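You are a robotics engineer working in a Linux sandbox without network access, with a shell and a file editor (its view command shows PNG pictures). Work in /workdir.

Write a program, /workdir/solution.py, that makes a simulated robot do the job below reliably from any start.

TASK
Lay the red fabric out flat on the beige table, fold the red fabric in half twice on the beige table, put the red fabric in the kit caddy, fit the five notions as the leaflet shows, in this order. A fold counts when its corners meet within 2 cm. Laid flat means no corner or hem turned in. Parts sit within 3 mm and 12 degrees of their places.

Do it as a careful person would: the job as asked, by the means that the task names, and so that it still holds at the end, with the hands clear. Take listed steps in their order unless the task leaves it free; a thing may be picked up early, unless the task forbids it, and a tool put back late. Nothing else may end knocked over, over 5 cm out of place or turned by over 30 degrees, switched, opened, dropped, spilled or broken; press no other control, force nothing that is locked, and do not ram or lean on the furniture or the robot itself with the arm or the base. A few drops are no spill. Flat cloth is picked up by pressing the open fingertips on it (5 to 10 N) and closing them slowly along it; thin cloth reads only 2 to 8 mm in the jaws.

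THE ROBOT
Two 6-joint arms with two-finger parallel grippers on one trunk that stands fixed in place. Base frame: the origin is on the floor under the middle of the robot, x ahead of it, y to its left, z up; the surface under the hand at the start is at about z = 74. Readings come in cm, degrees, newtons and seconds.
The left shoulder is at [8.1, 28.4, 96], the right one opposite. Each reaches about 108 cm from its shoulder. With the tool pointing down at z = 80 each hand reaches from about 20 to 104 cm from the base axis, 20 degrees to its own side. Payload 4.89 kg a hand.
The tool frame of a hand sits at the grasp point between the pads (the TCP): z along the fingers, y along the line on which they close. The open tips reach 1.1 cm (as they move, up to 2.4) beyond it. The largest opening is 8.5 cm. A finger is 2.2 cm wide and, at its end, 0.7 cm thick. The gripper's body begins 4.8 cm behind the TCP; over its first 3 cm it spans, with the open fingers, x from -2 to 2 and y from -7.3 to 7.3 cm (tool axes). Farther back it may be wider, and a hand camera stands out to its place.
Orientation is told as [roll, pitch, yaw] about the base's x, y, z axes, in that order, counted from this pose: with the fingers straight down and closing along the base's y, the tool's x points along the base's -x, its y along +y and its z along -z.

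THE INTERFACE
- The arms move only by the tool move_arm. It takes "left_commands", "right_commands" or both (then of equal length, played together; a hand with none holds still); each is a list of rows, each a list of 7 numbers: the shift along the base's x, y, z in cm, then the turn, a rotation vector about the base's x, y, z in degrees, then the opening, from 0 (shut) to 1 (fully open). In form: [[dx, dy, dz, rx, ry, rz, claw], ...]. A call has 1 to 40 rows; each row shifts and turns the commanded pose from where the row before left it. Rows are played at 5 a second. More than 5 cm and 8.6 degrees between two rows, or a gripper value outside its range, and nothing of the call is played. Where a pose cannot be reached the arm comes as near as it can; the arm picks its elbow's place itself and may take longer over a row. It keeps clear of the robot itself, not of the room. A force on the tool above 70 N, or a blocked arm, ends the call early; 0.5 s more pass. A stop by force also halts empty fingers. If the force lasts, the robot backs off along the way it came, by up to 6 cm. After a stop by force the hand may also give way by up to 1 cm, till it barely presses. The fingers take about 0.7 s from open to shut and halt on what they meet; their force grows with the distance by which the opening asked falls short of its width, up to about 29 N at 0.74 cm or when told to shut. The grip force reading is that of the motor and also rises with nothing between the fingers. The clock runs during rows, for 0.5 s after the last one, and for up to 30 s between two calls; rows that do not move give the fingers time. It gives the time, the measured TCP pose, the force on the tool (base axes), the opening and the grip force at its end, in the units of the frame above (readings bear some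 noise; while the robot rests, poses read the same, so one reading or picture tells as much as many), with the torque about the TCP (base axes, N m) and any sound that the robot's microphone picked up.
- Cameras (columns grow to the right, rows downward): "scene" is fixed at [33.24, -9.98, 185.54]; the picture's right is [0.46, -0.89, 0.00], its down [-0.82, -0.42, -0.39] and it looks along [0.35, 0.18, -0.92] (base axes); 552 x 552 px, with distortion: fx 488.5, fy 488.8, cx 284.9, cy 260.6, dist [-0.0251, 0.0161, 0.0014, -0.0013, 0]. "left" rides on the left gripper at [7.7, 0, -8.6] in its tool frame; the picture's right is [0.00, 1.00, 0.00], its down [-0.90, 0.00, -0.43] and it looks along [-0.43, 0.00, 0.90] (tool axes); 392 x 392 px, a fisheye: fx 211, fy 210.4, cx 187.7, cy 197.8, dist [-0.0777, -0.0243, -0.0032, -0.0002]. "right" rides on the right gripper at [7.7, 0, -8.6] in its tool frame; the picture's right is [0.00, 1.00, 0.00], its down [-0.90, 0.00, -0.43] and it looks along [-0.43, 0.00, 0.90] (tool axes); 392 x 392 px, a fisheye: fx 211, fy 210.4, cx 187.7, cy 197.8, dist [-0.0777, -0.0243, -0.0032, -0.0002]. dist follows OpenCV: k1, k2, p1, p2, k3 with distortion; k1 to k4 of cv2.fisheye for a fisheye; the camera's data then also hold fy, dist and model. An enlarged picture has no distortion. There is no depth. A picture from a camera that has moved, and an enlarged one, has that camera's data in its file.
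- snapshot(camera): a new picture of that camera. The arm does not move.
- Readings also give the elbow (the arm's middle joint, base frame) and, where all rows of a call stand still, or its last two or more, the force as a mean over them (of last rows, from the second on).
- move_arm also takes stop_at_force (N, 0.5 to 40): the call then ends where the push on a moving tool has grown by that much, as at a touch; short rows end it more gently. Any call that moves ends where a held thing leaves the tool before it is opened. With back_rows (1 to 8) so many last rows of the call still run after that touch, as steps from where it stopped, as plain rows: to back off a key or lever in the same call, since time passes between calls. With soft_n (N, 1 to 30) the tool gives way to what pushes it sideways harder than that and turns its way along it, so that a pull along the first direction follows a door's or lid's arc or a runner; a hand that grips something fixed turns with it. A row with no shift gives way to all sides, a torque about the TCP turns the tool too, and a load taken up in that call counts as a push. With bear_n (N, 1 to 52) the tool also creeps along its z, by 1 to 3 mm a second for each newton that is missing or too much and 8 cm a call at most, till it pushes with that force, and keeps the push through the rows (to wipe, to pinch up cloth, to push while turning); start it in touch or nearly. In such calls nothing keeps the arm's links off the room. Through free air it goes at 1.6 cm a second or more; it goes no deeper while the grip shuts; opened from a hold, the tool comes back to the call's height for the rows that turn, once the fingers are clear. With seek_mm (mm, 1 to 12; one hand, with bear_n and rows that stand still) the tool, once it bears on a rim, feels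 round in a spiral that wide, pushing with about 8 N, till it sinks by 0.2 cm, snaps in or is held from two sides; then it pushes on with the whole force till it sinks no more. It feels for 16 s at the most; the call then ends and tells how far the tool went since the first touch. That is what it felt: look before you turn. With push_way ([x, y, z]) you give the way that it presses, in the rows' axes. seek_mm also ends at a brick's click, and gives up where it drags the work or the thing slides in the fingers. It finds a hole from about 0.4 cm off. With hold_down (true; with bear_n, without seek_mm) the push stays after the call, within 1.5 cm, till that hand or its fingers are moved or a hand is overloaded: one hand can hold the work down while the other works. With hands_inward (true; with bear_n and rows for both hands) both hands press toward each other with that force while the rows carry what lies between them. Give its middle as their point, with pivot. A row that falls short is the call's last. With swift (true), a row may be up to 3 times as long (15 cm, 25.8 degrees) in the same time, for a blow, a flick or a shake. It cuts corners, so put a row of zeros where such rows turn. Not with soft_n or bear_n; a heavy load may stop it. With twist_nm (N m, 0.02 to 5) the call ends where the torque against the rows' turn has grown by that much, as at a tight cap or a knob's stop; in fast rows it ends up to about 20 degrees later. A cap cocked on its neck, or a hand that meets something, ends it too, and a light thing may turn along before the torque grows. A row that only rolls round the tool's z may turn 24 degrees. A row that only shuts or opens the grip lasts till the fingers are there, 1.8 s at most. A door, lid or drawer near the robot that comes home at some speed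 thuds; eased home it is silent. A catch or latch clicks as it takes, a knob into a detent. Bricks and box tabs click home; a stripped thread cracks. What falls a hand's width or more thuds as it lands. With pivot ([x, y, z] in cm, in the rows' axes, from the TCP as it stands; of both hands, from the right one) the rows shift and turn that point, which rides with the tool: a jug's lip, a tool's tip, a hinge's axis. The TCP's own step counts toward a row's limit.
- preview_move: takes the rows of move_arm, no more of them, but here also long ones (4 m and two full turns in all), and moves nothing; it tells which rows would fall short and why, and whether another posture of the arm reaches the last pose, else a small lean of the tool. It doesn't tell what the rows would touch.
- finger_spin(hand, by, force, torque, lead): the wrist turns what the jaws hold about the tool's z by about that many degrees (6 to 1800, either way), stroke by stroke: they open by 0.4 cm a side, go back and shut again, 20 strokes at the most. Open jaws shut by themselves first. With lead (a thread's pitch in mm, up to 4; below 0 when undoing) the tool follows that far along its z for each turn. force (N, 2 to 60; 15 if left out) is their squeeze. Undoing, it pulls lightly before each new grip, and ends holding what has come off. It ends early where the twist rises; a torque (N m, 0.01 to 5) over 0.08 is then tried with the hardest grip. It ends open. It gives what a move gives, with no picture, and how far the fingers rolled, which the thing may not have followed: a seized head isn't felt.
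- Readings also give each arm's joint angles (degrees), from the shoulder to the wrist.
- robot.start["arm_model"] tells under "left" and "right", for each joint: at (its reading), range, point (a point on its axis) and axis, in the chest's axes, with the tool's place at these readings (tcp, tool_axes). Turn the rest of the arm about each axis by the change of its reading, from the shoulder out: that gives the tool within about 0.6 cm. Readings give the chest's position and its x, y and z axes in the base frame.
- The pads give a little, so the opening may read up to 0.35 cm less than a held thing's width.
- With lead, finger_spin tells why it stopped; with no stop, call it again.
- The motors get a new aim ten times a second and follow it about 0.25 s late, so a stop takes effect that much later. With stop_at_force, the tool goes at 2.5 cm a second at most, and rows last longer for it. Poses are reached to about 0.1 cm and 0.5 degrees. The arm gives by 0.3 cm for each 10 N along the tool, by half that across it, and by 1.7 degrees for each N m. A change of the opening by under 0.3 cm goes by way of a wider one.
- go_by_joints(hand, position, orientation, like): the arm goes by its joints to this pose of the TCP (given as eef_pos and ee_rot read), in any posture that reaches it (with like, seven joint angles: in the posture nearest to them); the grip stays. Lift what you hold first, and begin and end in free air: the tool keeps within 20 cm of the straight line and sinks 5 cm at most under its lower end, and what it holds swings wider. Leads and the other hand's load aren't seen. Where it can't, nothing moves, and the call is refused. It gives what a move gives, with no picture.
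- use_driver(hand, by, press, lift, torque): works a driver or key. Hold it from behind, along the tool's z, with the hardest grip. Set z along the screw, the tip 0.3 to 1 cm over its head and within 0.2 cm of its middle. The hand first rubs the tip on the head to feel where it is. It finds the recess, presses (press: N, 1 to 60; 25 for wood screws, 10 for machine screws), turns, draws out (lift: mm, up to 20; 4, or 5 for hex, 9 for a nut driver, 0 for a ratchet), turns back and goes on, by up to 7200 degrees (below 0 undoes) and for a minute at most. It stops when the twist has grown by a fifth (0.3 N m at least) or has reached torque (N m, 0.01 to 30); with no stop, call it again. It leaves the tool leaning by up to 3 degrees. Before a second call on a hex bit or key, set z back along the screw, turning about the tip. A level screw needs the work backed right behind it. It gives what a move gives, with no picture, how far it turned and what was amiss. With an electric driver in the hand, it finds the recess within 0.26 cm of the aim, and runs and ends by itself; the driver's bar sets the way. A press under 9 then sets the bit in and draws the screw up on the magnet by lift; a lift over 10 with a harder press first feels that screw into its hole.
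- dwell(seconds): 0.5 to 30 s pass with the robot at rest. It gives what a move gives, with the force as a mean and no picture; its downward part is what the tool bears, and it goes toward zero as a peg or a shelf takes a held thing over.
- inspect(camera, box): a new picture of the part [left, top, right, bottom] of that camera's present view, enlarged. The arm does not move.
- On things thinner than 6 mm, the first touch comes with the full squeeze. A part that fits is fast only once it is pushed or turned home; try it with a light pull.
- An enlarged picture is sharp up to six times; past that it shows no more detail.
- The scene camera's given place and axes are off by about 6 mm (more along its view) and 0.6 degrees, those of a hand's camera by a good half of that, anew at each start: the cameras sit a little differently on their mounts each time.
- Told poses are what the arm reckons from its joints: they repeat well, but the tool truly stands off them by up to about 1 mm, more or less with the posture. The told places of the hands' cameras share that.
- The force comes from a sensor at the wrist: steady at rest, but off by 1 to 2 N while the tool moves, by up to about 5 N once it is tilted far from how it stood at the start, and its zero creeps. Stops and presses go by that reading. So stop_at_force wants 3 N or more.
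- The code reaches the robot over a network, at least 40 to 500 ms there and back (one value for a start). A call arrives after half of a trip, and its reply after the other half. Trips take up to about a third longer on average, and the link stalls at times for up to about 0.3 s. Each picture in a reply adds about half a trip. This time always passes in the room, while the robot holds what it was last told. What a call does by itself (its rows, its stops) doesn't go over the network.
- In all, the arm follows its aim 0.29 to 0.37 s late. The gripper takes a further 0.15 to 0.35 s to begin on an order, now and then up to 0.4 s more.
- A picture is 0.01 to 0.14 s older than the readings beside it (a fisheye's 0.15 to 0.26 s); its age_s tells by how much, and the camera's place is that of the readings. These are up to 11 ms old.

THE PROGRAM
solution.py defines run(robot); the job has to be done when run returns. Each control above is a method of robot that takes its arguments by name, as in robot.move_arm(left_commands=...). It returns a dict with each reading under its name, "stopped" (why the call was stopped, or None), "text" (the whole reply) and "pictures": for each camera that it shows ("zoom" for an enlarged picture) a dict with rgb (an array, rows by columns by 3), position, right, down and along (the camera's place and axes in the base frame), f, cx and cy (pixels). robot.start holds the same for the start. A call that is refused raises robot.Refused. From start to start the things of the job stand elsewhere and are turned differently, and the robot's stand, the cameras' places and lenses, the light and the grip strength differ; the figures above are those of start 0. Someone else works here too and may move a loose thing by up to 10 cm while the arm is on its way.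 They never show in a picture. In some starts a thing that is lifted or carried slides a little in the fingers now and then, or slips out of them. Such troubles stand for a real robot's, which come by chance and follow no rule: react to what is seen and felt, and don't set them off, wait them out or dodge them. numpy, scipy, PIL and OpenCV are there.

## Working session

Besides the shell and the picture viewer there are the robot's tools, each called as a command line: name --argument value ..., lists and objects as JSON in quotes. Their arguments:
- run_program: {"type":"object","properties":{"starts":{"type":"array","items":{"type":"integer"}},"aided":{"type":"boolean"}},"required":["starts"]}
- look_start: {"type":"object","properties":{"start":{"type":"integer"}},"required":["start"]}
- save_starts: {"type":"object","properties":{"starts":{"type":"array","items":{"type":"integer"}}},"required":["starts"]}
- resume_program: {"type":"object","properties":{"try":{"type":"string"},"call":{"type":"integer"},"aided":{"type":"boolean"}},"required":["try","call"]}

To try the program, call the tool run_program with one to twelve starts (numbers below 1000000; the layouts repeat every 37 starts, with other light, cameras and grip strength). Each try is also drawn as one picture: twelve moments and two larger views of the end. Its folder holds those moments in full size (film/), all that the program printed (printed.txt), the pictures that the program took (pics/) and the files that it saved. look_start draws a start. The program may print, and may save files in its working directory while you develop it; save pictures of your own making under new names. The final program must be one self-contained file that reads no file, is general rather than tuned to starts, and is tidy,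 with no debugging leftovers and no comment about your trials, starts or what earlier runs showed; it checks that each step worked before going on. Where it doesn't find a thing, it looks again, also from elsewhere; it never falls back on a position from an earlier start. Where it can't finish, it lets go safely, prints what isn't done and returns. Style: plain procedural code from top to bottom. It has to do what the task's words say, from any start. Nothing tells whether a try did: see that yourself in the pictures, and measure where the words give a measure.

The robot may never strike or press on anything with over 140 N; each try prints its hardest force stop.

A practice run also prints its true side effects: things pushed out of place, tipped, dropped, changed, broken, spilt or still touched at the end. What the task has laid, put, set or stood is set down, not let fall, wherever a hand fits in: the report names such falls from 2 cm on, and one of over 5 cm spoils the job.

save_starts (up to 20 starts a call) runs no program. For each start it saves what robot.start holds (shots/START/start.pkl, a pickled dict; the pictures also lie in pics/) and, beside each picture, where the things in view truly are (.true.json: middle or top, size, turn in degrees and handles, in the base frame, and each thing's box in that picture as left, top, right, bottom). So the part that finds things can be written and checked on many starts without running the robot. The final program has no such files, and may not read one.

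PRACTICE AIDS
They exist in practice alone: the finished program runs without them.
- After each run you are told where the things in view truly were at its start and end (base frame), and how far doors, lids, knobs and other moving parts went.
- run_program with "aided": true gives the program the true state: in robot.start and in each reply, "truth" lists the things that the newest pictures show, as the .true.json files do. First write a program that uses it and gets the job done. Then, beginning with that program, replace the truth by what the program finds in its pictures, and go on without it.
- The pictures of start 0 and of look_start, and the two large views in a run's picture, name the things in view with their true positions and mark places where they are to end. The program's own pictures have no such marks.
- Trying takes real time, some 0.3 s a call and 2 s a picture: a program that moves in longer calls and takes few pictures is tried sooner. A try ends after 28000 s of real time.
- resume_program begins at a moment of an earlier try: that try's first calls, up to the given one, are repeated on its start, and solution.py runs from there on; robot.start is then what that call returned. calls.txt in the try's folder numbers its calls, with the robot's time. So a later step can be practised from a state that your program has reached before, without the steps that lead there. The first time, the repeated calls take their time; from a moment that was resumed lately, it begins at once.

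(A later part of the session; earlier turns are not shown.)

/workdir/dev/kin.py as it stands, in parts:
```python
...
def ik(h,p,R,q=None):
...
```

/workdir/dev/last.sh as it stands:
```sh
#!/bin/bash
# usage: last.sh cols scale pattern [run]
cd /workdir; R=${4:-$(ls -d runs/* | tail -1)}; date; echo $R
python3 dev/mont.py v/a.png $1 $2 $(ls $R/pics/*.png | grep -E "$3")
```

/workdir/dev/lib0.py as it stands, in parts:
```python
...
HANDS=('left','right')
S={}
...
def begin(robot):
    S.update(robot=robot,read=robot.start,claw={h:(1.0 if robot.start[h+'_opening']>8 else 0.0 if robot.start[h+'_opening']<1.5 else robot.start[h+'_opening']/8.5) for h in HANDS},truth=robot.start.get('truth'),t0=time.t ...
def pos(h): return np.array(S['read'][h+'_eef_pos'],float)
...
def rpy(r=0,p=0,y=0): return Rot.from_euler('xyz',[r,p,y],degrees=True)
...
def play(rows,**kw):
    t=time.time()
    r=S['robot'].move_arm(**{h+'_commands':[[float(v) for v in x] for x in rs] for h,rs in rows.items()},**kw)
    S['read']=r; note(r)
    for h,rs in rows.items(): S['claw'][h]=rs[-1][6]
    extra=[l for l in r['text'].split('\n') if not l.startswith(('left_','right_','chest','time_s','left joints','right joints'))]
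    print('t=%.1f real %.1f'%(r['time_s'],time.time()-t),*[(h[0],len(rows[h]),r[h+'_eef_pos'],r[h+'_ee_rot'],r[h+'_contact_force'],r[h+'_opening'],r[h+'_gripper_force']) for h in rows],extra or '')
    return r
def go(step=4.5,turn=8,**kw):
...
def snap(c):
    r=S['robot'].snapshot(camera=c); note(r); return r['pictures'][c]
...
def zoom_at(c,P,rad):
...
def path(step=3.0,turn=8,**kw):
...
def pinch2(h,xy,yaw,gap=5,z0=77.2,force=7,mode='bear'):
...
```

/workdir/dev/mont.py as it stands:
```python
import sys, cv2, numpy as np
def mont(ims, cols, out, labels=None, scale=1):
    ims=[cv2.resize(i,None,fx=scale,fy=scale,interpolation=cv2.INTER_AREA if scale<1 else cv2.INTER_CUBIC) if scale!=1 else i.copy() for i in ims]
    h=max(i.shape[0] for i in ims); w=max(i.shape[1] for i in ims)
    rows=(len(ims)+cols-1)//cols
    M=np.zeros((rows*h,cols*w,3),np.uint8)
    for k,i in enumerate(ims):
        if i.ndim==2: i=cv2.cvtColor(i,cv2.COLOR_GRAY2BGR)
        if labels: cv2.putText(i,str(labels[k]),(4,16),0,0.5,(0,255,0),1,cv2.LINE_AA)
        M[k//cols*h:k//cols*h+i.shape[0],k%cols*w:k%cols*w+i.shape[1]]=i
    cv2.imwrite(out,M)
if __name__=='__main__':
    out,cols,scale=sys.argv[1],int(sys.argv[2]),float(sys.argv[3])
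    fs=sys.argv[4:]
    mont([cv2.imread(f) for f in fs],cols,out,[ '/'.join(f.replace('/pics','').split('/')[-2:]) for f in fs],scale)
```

View /workdir/v/a.png

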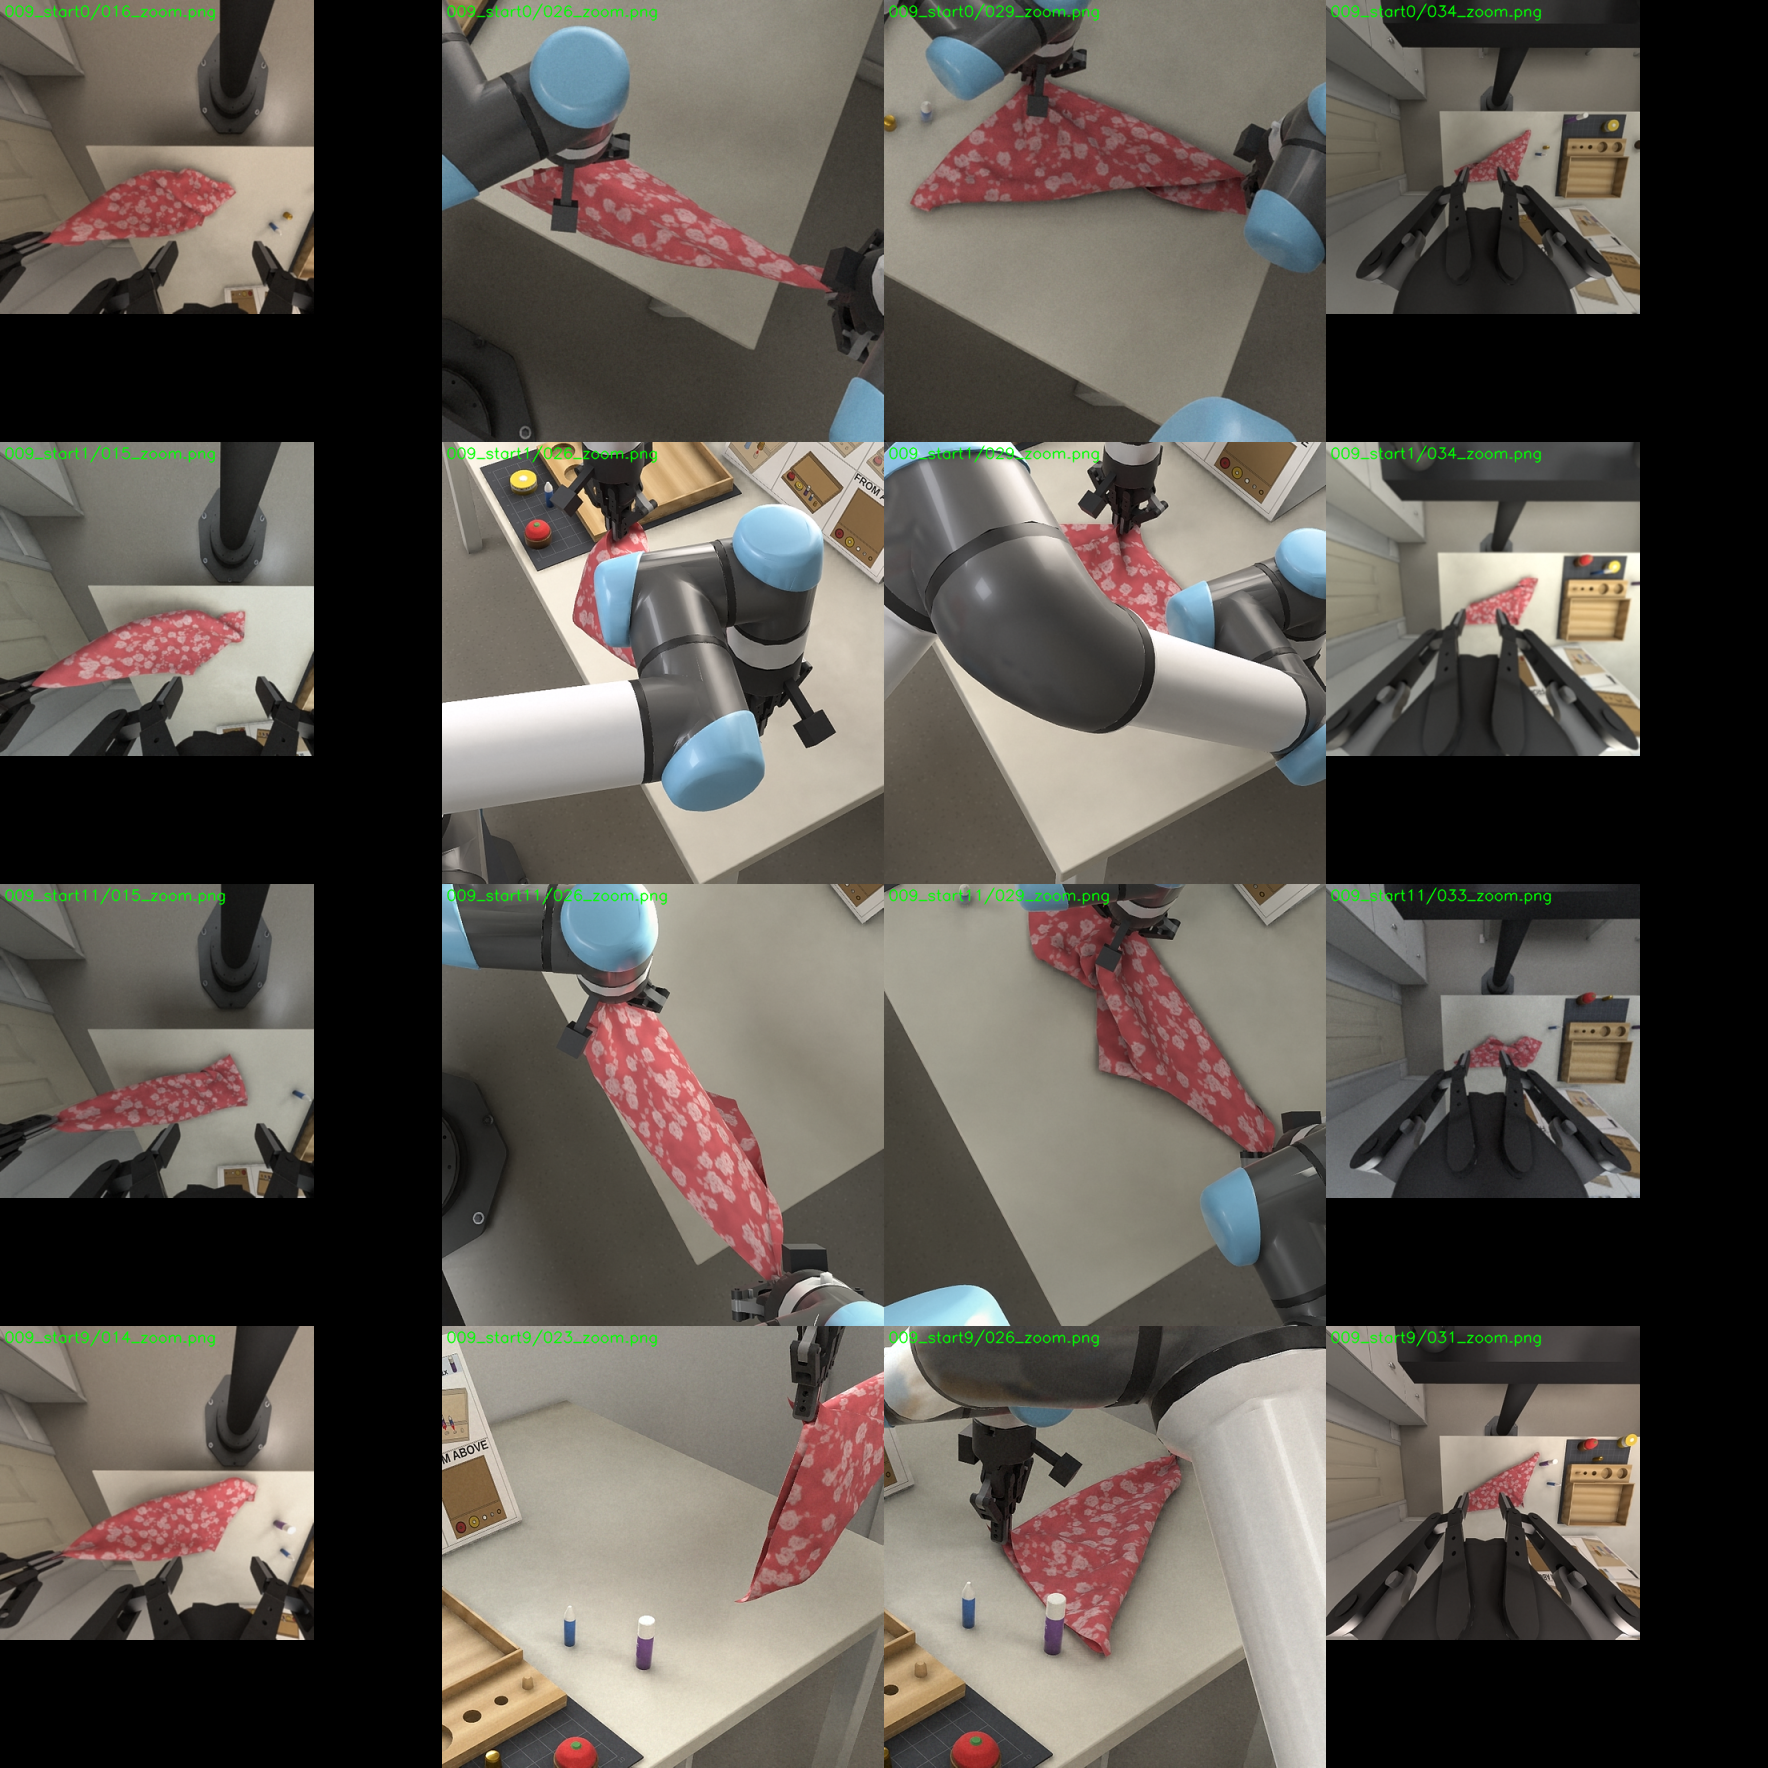

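```bash
cd /workdir; cat >> dev/lib0.py <<'E'
import builtins
def print(*a):
    with open('log.txt','a') as f: builtins.print(*a,file=f)
def lean(a,t,yaw=None):
    a_=np.radians(a)
    return Rot.from_rotvec(np.radians(t)*np.array([np.sin(a_),-np.cos(a_),0]))*rpy(0,0,a if yaw is None else yaw)
_cloth=cloth
def cloth(tag=''):
    t=_cloth()
    if t:
        C=np.array(t['own_corners']); print('   D',tag,' '.join('%d%d:%.1f'%(i,j,np.linalg.norm(C[i]-C[j])) for i,j in((3,0),(2,1),(3,2),(0,1),(3,1),(0,2))),t['lies_open'])
    return t
def shake(hands,v,n=2):
    v=np.array(v,float); R=lambda k:[*(k*v),0,0,0,0]
    play({h:[R(0.5)]+[R(-1),R(0),R(1),R(0)]*n+[R(-0.5)] for h in hands},swift=True)
E
cat > dev/e.py <<'E'
def run(robot):
    begin(robot)
    tab=[t for t in S['truth'] if t['name']=='beige table'][0]['top']; x0=tab[0]-42; y0=tab[1]-71
    t=cloth()
    c=np.array(t['own_corners'][3]); m=np.array(t['centre']); d=(m-c)[:2]; d/=np.linalg.norm(d)
    u=np.array([np.cos(-0.95),np.sin(-0.95),0]); RL=lean(-54,75)
    go(left=(np.array([52,-20,104])-28*u,RL))
    pinch2('right',c[:2]+1.8*d,np.degrees(np.arctan2(d[1],d[0])),6,z0=78)
    path(step=4.5,right=[[*(c[:2]+3*d),86],[54,-20,112],([52,-20,148],lean(25,40,90))])
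    shake(['right'],[14,0,0])
    robot.dwell(seconds=1)
    zoom_at('left',[52,-20,112],25); t=cloth('hang')
    c=np.array(t['own_corners'][1]); d=np.array(t['centre'])-c; c=c+2*d/np.linalg.norm(d)
    path(step=4,left=[c-12*u,c,(None,None,0),(None,),(None,)])
    snap('left')
    if S['read']['left_opening']<0.05: return
    X=x0+4
    path(step=4,left=[([X,y0+40,108],lean(-90,25,-90))],right=[([X,y0+2,108],lean(90,25,90))])
    go(step=0.5,right=(pos('right')+[0,-19,0],),stop_at_force=4)
    zoom_at('scene',[X,y0+15,96],35); cloth('stretch')
    go(right=(pos('right')+[0,1.5,0],))
    shake(HANDS,[14,0,0])
    zoom_at('scene',[X,y0+15,96],35); cloth('shaken')
    yl=pos('left')[1]; yr=pos('right')[1]
    W=[(x0+1,100),(x0+10,86),(x0+30,78)]
    path(step=3,left=[[x,yl,z] for x,z in W],right=[[x,yr,z] for x,z in W])
    path(step=4.5,left=[(None,None,1),[x0+31,yl+3,88],([x0+10,y0+30,100],rpy(0,0,-30))])
    zoom_at('left',[x0+18,y0+20,74],25); cloth('laid')
    print(time.time()-S['t0'])
E
cat dev/lib0.py dev/e.py > solution.py; cd dev; python3 -c "
from kin import *
from lib0 import lean
np.set_printoptions(precision=1,suppress=True)
u=np.array([np.cos(-0.95),np.sin(-0.95),0])
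for h,p,R in (('left',np.array([52,-20,104])-28*u,lean(-54,75)),('left',[52,-20,95],lean(-54,75)),('right',[59,-20,148],lean(25,40,90)),('left',[58,-9,108],lean(-90,25,-90)),('left',[90,-9,78],lean(-90,25,-90)),('right',[44,-60,108],lean(90,25,90))): print(ik(h,p,R)[:2])
"
```

```text
(array([ 20.6,   9.2,   0. , 152.6, 233.9,  57.9,  -9.7]), np.True_)
(array([ 38.8,  45.5,   0. , 105.3, 225.2,  75.3,  -4. ]), np.True_)
(array([  3. ,  -1. ,   0. ,  57.1,  93.9,  76. , -82.2]), np.True_)
(array([ 26.4,  22.7,   0. ,  78.1, 112.5,  67.8, -61.3]), np.True_)
(array([ 17.6,  92.9,   0. ,   2. ,  91. ,  66.2, -70.6]), np.False_)
(array([ -53. ,   -3.9,    0. ,  101.1,   76.9,   75.3, -145.7]), np.True_)
```

run_program --starts '[0,1,2,9,11,12]' --aided true

```text
start 0: the program ran to its end; ended at 60 s after 21 calls; force stops 0; side effects: kit fabric is still touched; picture: runs/010_start0/film.png
truly, at the start (base frame, cm): red fabric middle [61.5, -8.0, 76.2], its own corners [[68.5, -11.7, 77.2], [63.1, 2.4, 74.7], [61.7, -11.8, 78.9], [61.6, -22.7, 74.1]], 20% lying open; beige table top [86.5, 32.0, 74.0], turned 90.0 degrees; kit caddy top [75.3, 35.0, 75.1], turned -90.0 degrees; fabric glue pen middle [48.6, 20.8, 77.9], turned -83.0 degrees; round tape measure middle [50.8, 40.8, 75.4], turned -90.0 degrees; brass thimble middle [60.9, 12.0, 75.1], turned 162.0 degrees; pincushion middle [59.4, 59.6, 76.0], turned 153.0 degrees; chalk liner middle [64.2, 8.1, 77.0], turned -170.0 degrees; kit caddy middle [71.2, 35.0, 76.0], turned -90.0 degrees; black class mat middle [66.0, 35.0, 74.1], turned -90.0 degrees
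truly, at the end (base frame, cm): red fabric middle [71.5, -29.6, 74.5], its own corners [[54.2, -35.6, 74.1], [81.6, -5.4, 74.1], [56.1, -20.7, 74.3], [70.7, -47.2, 75.0]], 56% lying open; beige table top [86.5, 32.0, 74.0], turned 90.0 degrees; kit caddy top [75.3, 35.0, 75.1], turned -90.0 degrees; fabric glue pen middle [48.6, 20.8, 77.9], turned -83.0 degrees; brass thimble middle [60.9, 12.0, 75.1], turned 162.0 degrees; pincushion middle [59.4, 59.6, 76.0], turned 153.0 degrees; chalk liner middle [64.2, 8.1, 77.0], turned -170.0 degrees

start 1: the program ran to its end; ended at 60 s after 22 calls; force stops 0; side effects: kit fabric is still touched; picture: runs/010_start1/film.png
truly, at the start (base frame, cm): red fabric middle [60.2, -6.3, 76.2], its own corners [[67.5, -11.2, 74.6], [58.5, 4.8, 74.6], [62.2, -9.7, 78.7], [61.6, -21.8, 74.1]], 20% lying open; beige table top [81.5, 32.0, 74.0], turned 90.0 degrees; kit caddy top [70.3, 35.0, 75.1], turned -90.0 degrees; fabric glue pen middle [53.1, 55.3, 77.6], turned -159.0 degrees; round tape measure middle [45.8, 40.8, 75.4], turned -90.0 degrees; brass thimble middle [47.3, 64.6, 75.1], turned 3.0 degrees; pincushion middle [43.0, 26.6, 76.3], turned -43.0 degrees; chalk liner middle [48.3, 33.8, 77.3], turned 168.0 degrees; kit caddy middle [66.2, 35.0, 76.0], turned -90.0 degrees; black class mat middle [61.0, 35.0, 74.1], turned -90.0 degrees
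truly, at the end (base frame, cm): red fabric middle [65.5, -28.4, 74.5], its own corners [[49.0, -38.8, 74.1], [75.0, -2.8, 74.5], [51.2, -16.3, 74.1], [69.5, -55.2, 76.0]], 56% lying open; beige table top [81.5, 32.0, 74.0], turned 90.0 degrees; fabric glue pen middle [53.1, 55.3, 77.6], turned -159.0 degrees; round tape measure middle [45.8, 40.8, 75.4], turned -90.0 degrees; brass thimble middle [47.3, 64.6, 75.1], turned 3.0 degrees; pincushion middle [43.0, 26.6, 76.3], turned -43.0 degrees; chalk liner middle [48.3, 33.8, 77.3], turned 168.0 degrees

start 2: the program ran to its end; ended at 58 s after 22 calls; force stops 0; side effects: kit fabric is still touched; picture: runs/010_start2/film.png
truly, at the start (base frame, cm): red fabric middle [75.7, -6.9, 76.1], its own corners [[82.0, -12.6, 74.3], [79.8, 4.2, 74.6], [79.8, -9.5, 78.6], [69.5, -20.9, 74.1]], 20% lying open; beige table top [96.5, 27.0, 74.0], turned 90.0 degrees; kit caddy top [85.3, 30.0, 75.1], turned -90.0 degrees; fabric glue pen middle [63.1, 55.5, 77.6], turned 55.0 degrees; round tape measure middle [81.3, 8.4, 75.1], turned 39.0 degrees; brass thimble middle [69.3, 54.0, 75.1], turned 105.0 degrees; pincushion middle [60.6, 19.7, 76.3], turned -168.0 degrees; chalk liner middle [65.2, 6.6, 77.0], turned -60.0 degrees; black class mat middle [76.0, 30.0, 74.1], turned -90.0 degrees; kit caddy middle [81.2, 30.0, 76.0], turned -90.0 degrees
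truly, at the end (base frame, cm): red fabric middle [79.8, -31.5, 74.6], its own corners [[63.2, -40.2, 74.1], [88.8, -6.0, 74.1], [64.2, -22.6, 74.2], [84.4, -55.3, 75.3]], 57% lying open; beige table top [96.5, 27.0, 74.0], turned 90.0 degrees; kit caddy top [85.3, 30.0, 75.1], turned -90.0 degrees; fabric glue pen middle [63.1, 55.5, 77.6], turned 55.0 degrees; round tape measure middle [81.3, 8.4, 75.1], turned 39.0 degrees; brass thimble middle [69.3, 54.0, 75.1], turned 105.0 degrees; pincushion middle [60.6, 19.7, 76.3], turned -168.0 degrees; chalk liner middle [65.2, 6.6, 77.0], turned -60.0 degrees

start 9: the program ran to its end; ended at 54 s after 21 calls; force stops 0; side effects: kit fabric is still touched; picture: runs/010_start9/film.png
truly, at the start (base frame, cm): red fabric middle [53.2, -10.6, 76.4], its own corners [[60.4, -14.6, 75.0], [51.5, -0.4, 75.9], [52.6, -14.9, 79.1], [56.3, -26.1, 74.5]], 19% lying open; beige table top [81.5, 27.0, 74.0], turned 90.0 degrees; kit caddy top [70.3, 30.0, 75.1], turned -90.0 degrees; fabric glue pen middle [51.5, 3.9, 77.6], turned 109.0 degrees; round tape measure middle [41.2, 40.6, 75.4], turned -107.0 degrees; brass thimble middle [49.1, 28.9, 75.4], turned -84.0 degrees; pincushion middle [43.1, 22.3, 76.3], turned -18.0 degrees; chalk liner middle [60.8, 8.2, 77.0], turned 90.0 degrees; kit caddy middle [66.2, 30.0, 76.0], turned -90.0 degrees; black class mat middle [61.0, 30.0, 74.1], turned -90.0 degrees
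truly, at the end (base frame, cm): red fabric middle [66.5, -34.3, 74.8], its own corners [[67.3, -34.4, 74.1], [73.8, -9.2, 75.3], [48.6, -24.4, 74.1], [69.5, -59.3, 77.8]], 47% lying open; beige table top [81.5, 27.0, 74.0], turned 90.0 degrees; kit caddy top [70.3, 30.0, 75.1], turned -90.0 degrees; fabric glue pen middle [51.5, 3.9, 77.6], turned 109.0 degrees; round tape measure middle [41.2, 40.6, 75.4], turned -107.0 degrees; brass thimble middle [49.1, 28.9, 75.4], turned -84.0 degrees; pincushion middle [43.1, 22.3, 76.3], turned -18.0 degrees; chalk liner middle [60.8, 8.2, 77.0], turned 90.0 degrees

start 11: the program ran to its end; ended at 28 s after 11 calls; force stops 0; side effects: kit fabric is still touched; picture: runs/010_start11/film.png
truly, at the start (base frame, cm): red fabric middle [65.9, -4.6, 76.5], its own corners [[71.4, -10.1, 74.9], [70.6, 6.9, 76.3], [69.0, -8.9, 77.1], [58.1, -18.8, 74.1]], 19% lying open; beige table top [91.5, 32.0, 74.0], turned 90.0 degrees; kit caddy top [80.3, 35.0, 75.1], turned -90.0 degrees; fabric glue pen middle [63.6, 54.7, 77.6], turned -39.0 degrees; round tape measure middle [62.7, 61.7, 75.1], turned -21.0 degrees; brass thimble middle [50.5, 37.8, 75.4], turned 105.0 degrees; pincushion middle [51.1, 27.0, 76.3], turned -139.0 degrees; chalk liner middle [64.1, 13.6, 77.0], turned 80.0 degrees; black class mat middle [71.0, 35.0, 74.1], turned -90.0 degrees; kit caddy middle [76.2, 35.0, 76.0], turned -90.0 degrees
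truly, at the end (base frame, cm): red fabric middle [52.8, -18.2, 121.1], its own corners [[49.1, -8.9, 122.9], [53.2, -25.8, 96.7], [55.5, -20.5, 103.9], [53.4, -20.2, 145.8]], 13% lying open; beige table top [91.5, 32.0, 74.0], turned 90.0 degrees; kit caddy top [80.3, 35.0, 75.1], turned -90.0 degrees; fabric glue pen middle [63.6, 54.7, 77.6], turned -39.0 degrees; round tape measure middle [62.7, 61.7, 75.1], turned -21.0 degrees; brass thimble middle [50.5, 37.8, 75.4], turned 105.0 degrees; pincushion middle [51.1, 27.0, 76.3], turned -139.0 degrees; chalk liner middle [64.1, 13.6, 77.0], turned 80.0 degrees

start 12: the program ran to its end; ended at 58 s after 21 calls; force stops 0; side effects: kit fabric is still touched; picture: runs/010_start12/film.png
truly, at the start (base frame, cm): red fabric middle [67.4, -7.9, 76.3], its own corners [[72.6, -13.9, 75.8], [69.8, 4.3, 74.2], [68.0, -12.8, 79.3], [63.4, -22.3, 74.1]], 19% lying open; beige table top [91.5, 27.0, 74.0], turned 90.0 degrees; kit caddy top [80.3, 30.0, 75.1], turned -90.0 degrees; fabric glue pen middle [68.7, 5.3, 77.6], turned 121.0 degrees; round tape measure middle [54.7, 40.6, 75.4], turned -54.0 degrees; brass thimble middle [52.6, 52.9, 75.1], turned -92.0 degrees; pincushion middle [52.6, 28.5, 76.3], turned 12.0 degrees; chalk liner middle [62.9, 9.9, 77.0], turned 21.0 degrees; black class mat middle [71.0, 30.0, 74.1], turned -90.0 degrees; kit caddy middle [76.2, 30.0, 76.0], turned -90.0 degrees
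truly, at the end (base frame, cm): red fabric middle [73.7, -31.9, 74.5], its own corners [[58.2, -39.8, 74.3], [81.4, -5.8, 74.1], [57.1, -22.8, 74.1], [79.4, -57.5, 75.6]], 59% lying open; beige table top [91.5, 27.0, 74.0], turned 90.0 degrees; kit caddy top [80.3, 30.0, 75.1], turned -90.0 degrees; fabric glue pen middle [68.7, 5.3, 77.6], turned 121.0 degrees; round tape measure middle [54.7, 40.6, 75.4], turned -54.0 degrees; brass thimble middle [52.6, 52.9, 75.1], turned -92.0 degrees; pincushion middle [52.6, 28.5, 76.3], turned 12.0 degrees; chalk liner middle [62.9, 9.9, 77.0], turned 21.0 degrees
```

```bash
cd /workdir; grep -E "   D|reach|left the" runs/010*/log.txt | cut -c10-200; python3 dev/mont.py v/a.png 8 0.45 $(for r in $(ls -d runs/010*); do ls $r/pics/*zoom.png; done)
```

```text
start0/log.txt:   D  30:13.3 21:14.9 32:11.9 01:15.3 31:25.2 02:7.0 0.2
start0/log.txt:   D hang 30:23.3 21:15.9 32:32.7 01:19.9 31:42.6 02:11.2 0.12
start0/log.txt:   D stretch 30:25.5 21:28.7 32:34.5 01:41.2 31:51.1 02:14.2 0.19
start0/log.txt:   D shaken 30:25.5 21:29.1 32:32.3 01:42.5 31:49.0 02:18.1 0.29
start0/log.txt:   D laid 30:20.2 21:29.7 32:30.3 01:40.8 31:43.2 02:15.0 0.56
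start1/log.txt:   D  30:12.1 21:15.5 32:13.0 01:18.4 31:26.8 02:6.9 0.2
start1/log.txt:t=11.6 real 3.6 ('r', 12, [61.42, -19.97, 76.16], [0.0, 0.1, 95.0], [-0.4, 0.5, 0.3], 4.55, 0.1) ['stopped in row 3 (right hand): the held thing left the tool; the commanded po
start1/log.txt:   D hang 30:24.7 21:12.3 32:37.9 01:26.6 31:47.9 02:17.5 0.12
start1/log.txt:   D stretch 30:27.7 21:24.6 32:42.3 01:43.4 31:57.7 02:20.5 0.17
start1/log.txt:   D shaken 30:27.6 21:24.3 32:42.6 01:43.8 31:56.2 02:22.2 0.2
start1/log.txt:   D laid 30:26.3 21:27.4 32:43.0 01:44.4 31:52.7 02:22.6 0.56
start11/log.txt:   D  30:15.9 21:15.9 32:15.0 01:17.1 31:28.7 02:3.5 0.19
start11/log.txt:   D hang 30:25.8 21:7.8 32:41.8 01:28.4 31:49.6 02:21.5 0.11
start12/log.txt:   D  30:12.6 21:17.9 32:11.8 01:18.5 31:27.4 02:5.9 0.19
start12/log.txt:   D hang 30:24.9 21:17.3 32:33.1 01:19.7 31:43.5 02:11.6 0.14
start12/log.txt:   D stretch 30:26.9 21:28.3 32:41.3 01:41.3 31:54.8 02:17.5 0.18
start12/log.txt:   D shaken 30:26.4 21:27.9 32:40.6 01:41.6 31:53.3 02:18.3 0.19
start12/log.txt:   D laid 30:27.6 21:29.7 32:41.3 01:41.2 31:51.8 02:17.0 0.59
start2/log.txt:   D  30:15.0 21:14.3 32:16.0 01:16.9 31:27.1 02:5.7 0.2
start2/log.txt:   D hang 30:24.2 21:13.0 32:34.5 01:20.8 31:44.6 02:12.4 0.13
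start2/log.txt:   D stretch 30:25.5 21:28.5 32:38.4 01:42.4 31:53.2 02:17.1 0.21
start2/log.txt:   D shaken 30:26.1 21:28.7 32:38.4 01:42.8 31:51.8 02:18.2 0.18
start2/log.txt:   D laid 30:26.1 21:29.7 32:38.5 01:42.7 31:49.5 02:17.6 0.57
start9/log.txt:   D  30:12.2 21:14.9 32:12.7 01:16.8 31:26.2 02:8.8 0.19
start9/log.txt:   D hang 30:27.9 21:19.8 32:43.2 01:28.1 31:51.2 02:15.6 0.13
start9/log.txt:   D stretch 30:27.9 21:28.3 32:42.1 01:30.0 31:56.8 02:19.8 0.25
start9/log.txt:   D shaken 30:27.6 21:28.0 32:42.5 01:28.7 31:55.3 02:19.0 0.28
start9/log.txt:   D laid 30:25.3 21:29.5 32:40.8 01:26.1 31:50.3 02:21.2 0.47
```

View /workdir/v/a.png

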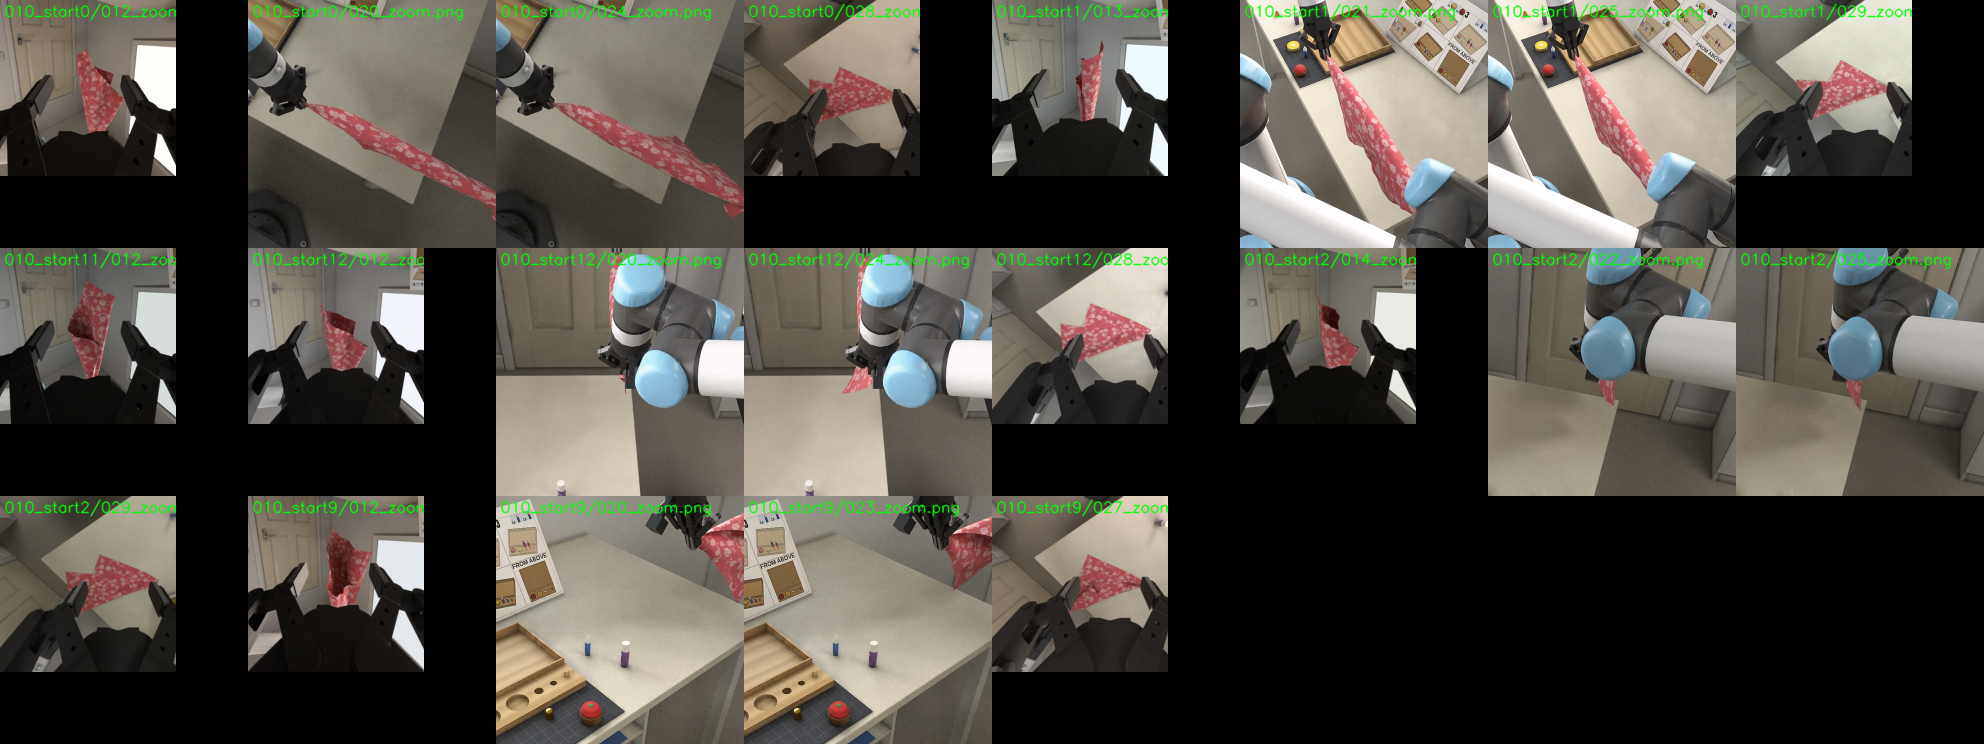

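```bash
cd /workdir; head -8 runs/009_start0/printed.txt | cut -c1-260; cat > dev/e.py <<'E'
def run(robot):
    begin(robot); S['claw']['right']=0; S['claw']['left']=1
    x0=39.5; y0=-39
    snap('left'); t=cloth()
    C=np.array(t['own_corners']); c=C[2]; d=(C[3]-c)[:2]/np.linalg.norm((C[3]-c)[:2])+(C[1]-c)[:2]/np.linalg.norm((C[1]-c)[:2]); d/=np.linalg.norm(d)
    yaw=np.degrees(np.arctan2(d[1],d[0]))
    pinch2('left',c[:2]+2.2*d,yaw,5,mode='plain')
    snap('left')
    X=x0+4
    path(step=3,left=[[*pos('left')[:2],86],([X,y0+46,112],lean(-90,20,-110))],right=[[x0+25,y0-8,88],([X,y0+9,112],lean(90,20,110))])
    if S['read']['left_opening']<0.05: return
    go(step=0.4,right=(pos('right')+[0,-9,0],),stop_at_force=3)
    zoom_at('scene',[X,y0+26,94],30); cloth('stretch')
    w=pos('left')[1]-pos('right')[1]-1.5; yl=y0+27+w/2; yr=yl-w
    go(left=([X,yl,112],),right=([X,yr,112],))
    shake(HANDS,[14,0,0],1); snap('left'); snap('right'); cloth('shaken')
    W=[(x0-4,108),(x0-4,92),(x0+8,80),(x0+33,77.0)]
    path(step=3,left=[[x,yl,z] for x,z in W],right=[[x,yr,z] for x,z in W])
    snap('left'); snap('right'); cloth('laid')
    play({h:[[0]*6+[0.6]] for h in HANDS})
    path(step=4.5,left=[[x0+34,yl+3,79],[x0+34,yl+3,86],([x0+15,yl+25,105],rpy(0,0,0))],right=[[x0+34,yr-3,79],[x0+34,yr-3,86],([x0+30,y0+27,102],rpy(0,25,0),1)])
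    zoom_at('right',[x0+18,y0+27,74],27); cloth('free')
    print(time.time()-S['t0'])
E
cat dev/lib0.py dev/e.py > solution.py
```

```text
   cloth [61.5, -8.0, 76.2] [[68.5, -11.7, 77.2], [63.1, 2.4, 74.7], [61.7, -11.8, 78.9], [61.6, -22.7, 74.1]] 0.2 81.6 {}
t=1.9 real 1.3 ('l', 5, [52.01, 25.03, 105.06], [0.1, -0.1, 0.0], [0.1, -0.5, 0.2], 8.5, 0.1) 
t=5.8 real 2.9 ('r', 14, [61.58, -20.74, 78.02], [0.1, -0.2, 90.5], [0.0, 0.2, 1.0], 6.05, 0.1) 
t=8.1 real 5.0 ('r', 11, [61.64, -20.67, 76.86], [0.0, -0.2, 90.5], [-0.2, 0.0, 0.0], 6.05, 0.0) ["stopped in row 7 (right hand): the force on the tool changed by as much as was asked; the commanded pose now lies on the row's line, as far along as the tool got
t=17.0 real 18.2 ('r', 12, [61.68, -20.7, 76.58], [-0.1, -0.1, 90.4], [0.4, 0.7, 7.1], 0.21, 5.9) 
t=18.7 real 4.7 ('r', 3, [61.68, -20.7, 76.58], [-0.1, -0.1, 90.4], [0.4, 0.5, 6.8], 0.21, 6.3) 
t=22.8 real 15.5 ('r', 15, [58.41, -18.99, 125.62], [0.0, 0.0, 90.4], [-0.9, 0.0, -0.8], 0.21, 5.8) 
t=26.0 real 10.9 ('r', 10, [58.53, -18.99, 125.51], [0.1, 0.1, 90.4], [0.1, 0.3, -0.1], 0.21, 6.3) 
```

resume_program --try "010_start1" --call 22 --aided true

```text
start 1: the program ran to its end; ended at 97 s after 20 calls; force stops 0; side effects: none; picture: runs/011_start1/film.png
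truly, at the start (base frame, cm): red fabric middle [60.2, -6.3, 76.2], its own corners [[67.5, -11.2, 74.6], [58.5, 4.8, 74.6], [62.2, -9.7, 78.7], [61.6, -21.8, 74.1]], 20% lying open; beige table top [81.5, 32.0, 74.0], turned 90.0 degrees; kit caddy top [70.3, 35.0, 75.1], turned -90.0 degrees; fabric glue pen middle [53.1, 55.3, 77.6], turned -159.0 degrees; round tape measure middle [45.8, 40.8, 75.4], turned -90.0 degrees; brass thimble middle [47.3, 64.6, 75.1], turned 3.0 degrees; pincushion middle [43.0, 26.6, 76.3], turned -43.0 degrees; chalk liner middle [48.3, 33.8, 77.3], turned 168.0 degrees; kit caddy middle [66.2, 35.0, 76.0], turned -90.0 degrees; black class mat middle [61.0, 35.0, 74.1], turned -90.0 degrees
truly, at the end (base frame, cm): red fabric middle [61.0, -11.2, 74.2], its own corners [[47.1, -34.0, 74.1], [48.4, 11.5, 74.1], [74.9, 9.8, 76.5], [75.3, -33.0, 74.1]], 92% lying open; beige table top [81.5, 32.0, 74.0], turned 90.0 degrees; kit caddy top [70.3, 35.0, 75.1], turned -90.0 degrees; fabric glue pen middle [53.1, 55.3, 77.6], turned -159.0 degrees; round tape measure middle [45.8, 40.8, 75.4], turned -90.0 degrees; brass thimble middle [47.3, 64.6, 75.1], turned 3.0 degrees; pincushion middle [43.0, 26.6, 76.3], turned -43.0 degrees; chalk liner middle [48.3, 33.8, 77.3], turned 168.0 degrees; black class mat middle [61.0, 35.0, 74.1], turned -90.0 degrees; kit caddy middle [66.2, 35.0, 76.0], turned -90.0 degrees; leaflet middle [97.0, 12.2, 87.3], turned -81.0 degrees
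```

```bash
cd /workdir; dev/last.sh 4 0.9 "zoom|left|right"; cut -c1-200 runs/011*/log.txt
```

```text
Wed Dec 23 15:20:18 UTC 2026
runs/011_start1
   cloth [65.5, -28.4, 74.5] [[49.0, -38.8, 74.1], [75.0, -2.8, 74.5], [51.2, -16.3, 74.1], [69.5, -55.2, 76.0]] 0.56 78.4 {}
   D  30:26.3 21:27.4 32:43.0 01:44.4 31:52.7 02:22.6 0.56
t=62.2 real 5.1 ('l', 6, [53.3, -16.96, 77.25], [0.0, -0.1, -17.4], [-0.2, 0.7, 0.5], 5.04, 0.2) 
t=64.1 real 4.6 ('l', 8, [53.32, -17.03, 76.23], [0.0, -0.2, -17.4], [0.0, 0.4, 0.9], 5.04, 0.4) ["stopped in row 6 (left hand): the force on the tool changed by as much as was asked; the commanded po
t=69.0 real 13.0 ('l', 11, [53.37, -17.04, 76.53], [-0.1, -0.3, -17.4], [-0.2, 0.5, 4.1], 0.2, 24.7) 
t=73.9 real 17.0 ('l', 18, [43.46, 7.03, 111.79], [7.0, -18.6, -111.1], [-0.3, 0.2, -0.6], 0.2, 24.8) ('r', 18, [43.43, -30.03, 112.01], [-7.1, -18.7, 111.0], [-0.8, 0.2, -0.8], 0.16, 23.3) 
t=78.6 real 15.7 ('r', 23, [43.45, -36.63, 112.06], [-7.1, -18.7, 111.0], [-1.1, 1.9, 0.1], 0.16, 23.5) ["stopped in row 19 (right hand): the force on the tool changed by as much as was asked; the com
   cloth [43.3, -13.8, 98.9] [[41.6, -35.5, 84.3], [46.4, 8.0, 86.8], [44.1, 7.8, 108.8], [43.5, -36.4, 111.2]] 0.13 112.1 {}
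   D stretch 30:27.0 21:22.1 32:44.3 01:43.8 31:50.7 02:49.8 0.13
t=80.5 real 2.9 ('l', 1, [43.46, 9.1, 111.99], [7.0, -18.6, -110.9], [-0.4, 0.1, 0.3], 0.2, 25.6) ('r', 1, [43.48, -33.05, 111.98], [-7.1, -18.7, 111.0], [-0.3, 0.8, -0.4], 0.16, 22.9) 
t=82.7 real 6.5 ('l', 6, [43.45, 9.12, 112.01], [7.1, -18.6, -111.0], [-0.5, 0.2, 0.1], 0.2, 24.6) ('r', 6, [43.45, -33.05, 112.01], [-7.2, -18.7, 111.0], [-0.5, 1.6, 0.2], 0.16, 23.5) 
   cloth [44.2, -11.3, 98.5] [[44.9, -33.2, 84.5], [49.0, 6.8, 87.1], [44.2, 9.9, 109.0], [43.5, -32.9, 111.2]] 0.18 112.2 {}
   D shaken 30:26.7 21:22.6 32:42.9 01:40.3 31:46.8 02:49.6 0.18
t=89.2 real 19.6 ('l', 24, [72.54, 9.04, 76.98], [7.0, -18.6, -111.0], [-1.0, 0.4, 1.1], 0.2, 25.2) ('r', 24, [72.54, -33.09, 76.97], [-7.1, -18.8, 111.0], [-1.8, 0.7, 0.2], 0.16, 23.0) 
   cloth [60.7, -11.2, 74.4] [[47.1, -34.0, 74.1], [48.5, 11.5, 74.1], [73.2, 9.8, 74.0], [72.6, -32.9, 76.2]] 0.82 77.2 {}
   D laid 30:25.6 21:24.8 32:42.8 01:45.5 31:50.6 02:51.0 0.82
t=92.0 real 5.3 ('l', 1, [72.51, 9.03, 77.0], [7.0, -18.6, -110.9], [-0.3, 0.3, 0.2], 5.08, 0.0) ('r', 1, [72.53, -33.08, 76.98], [-7.1, -18.8, 111.0], [-0.1, 0.5, 0.2], 5.11, 0.1) 
t=96.5 real 4.2 ('l', 18, [54.47, 34.15, 105.03], [-0.1, -0.2, 0.0], [0.3, 0.4, 0.1], 5.08, 0.1) ('r', 18, [69.4, -12.03, 102.02], [0.1, 25.0, 0.3], [-1.7, 0.2, 0.0], 8.51, 0.1) 
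   cloth [61.0, -11.2, 74.2] [[47.1, -34.0, 74.1], [48.4, 11.5, 74.1], [74.9, 9.8, 76.5], [75.3, -33.0, 74.1]] 0.92 76.5 {}
   D free 30:28.2 21:26.7 32:42.9 01:45.5 31:52.0 02:51.9 0.92
111.60165619850159
```

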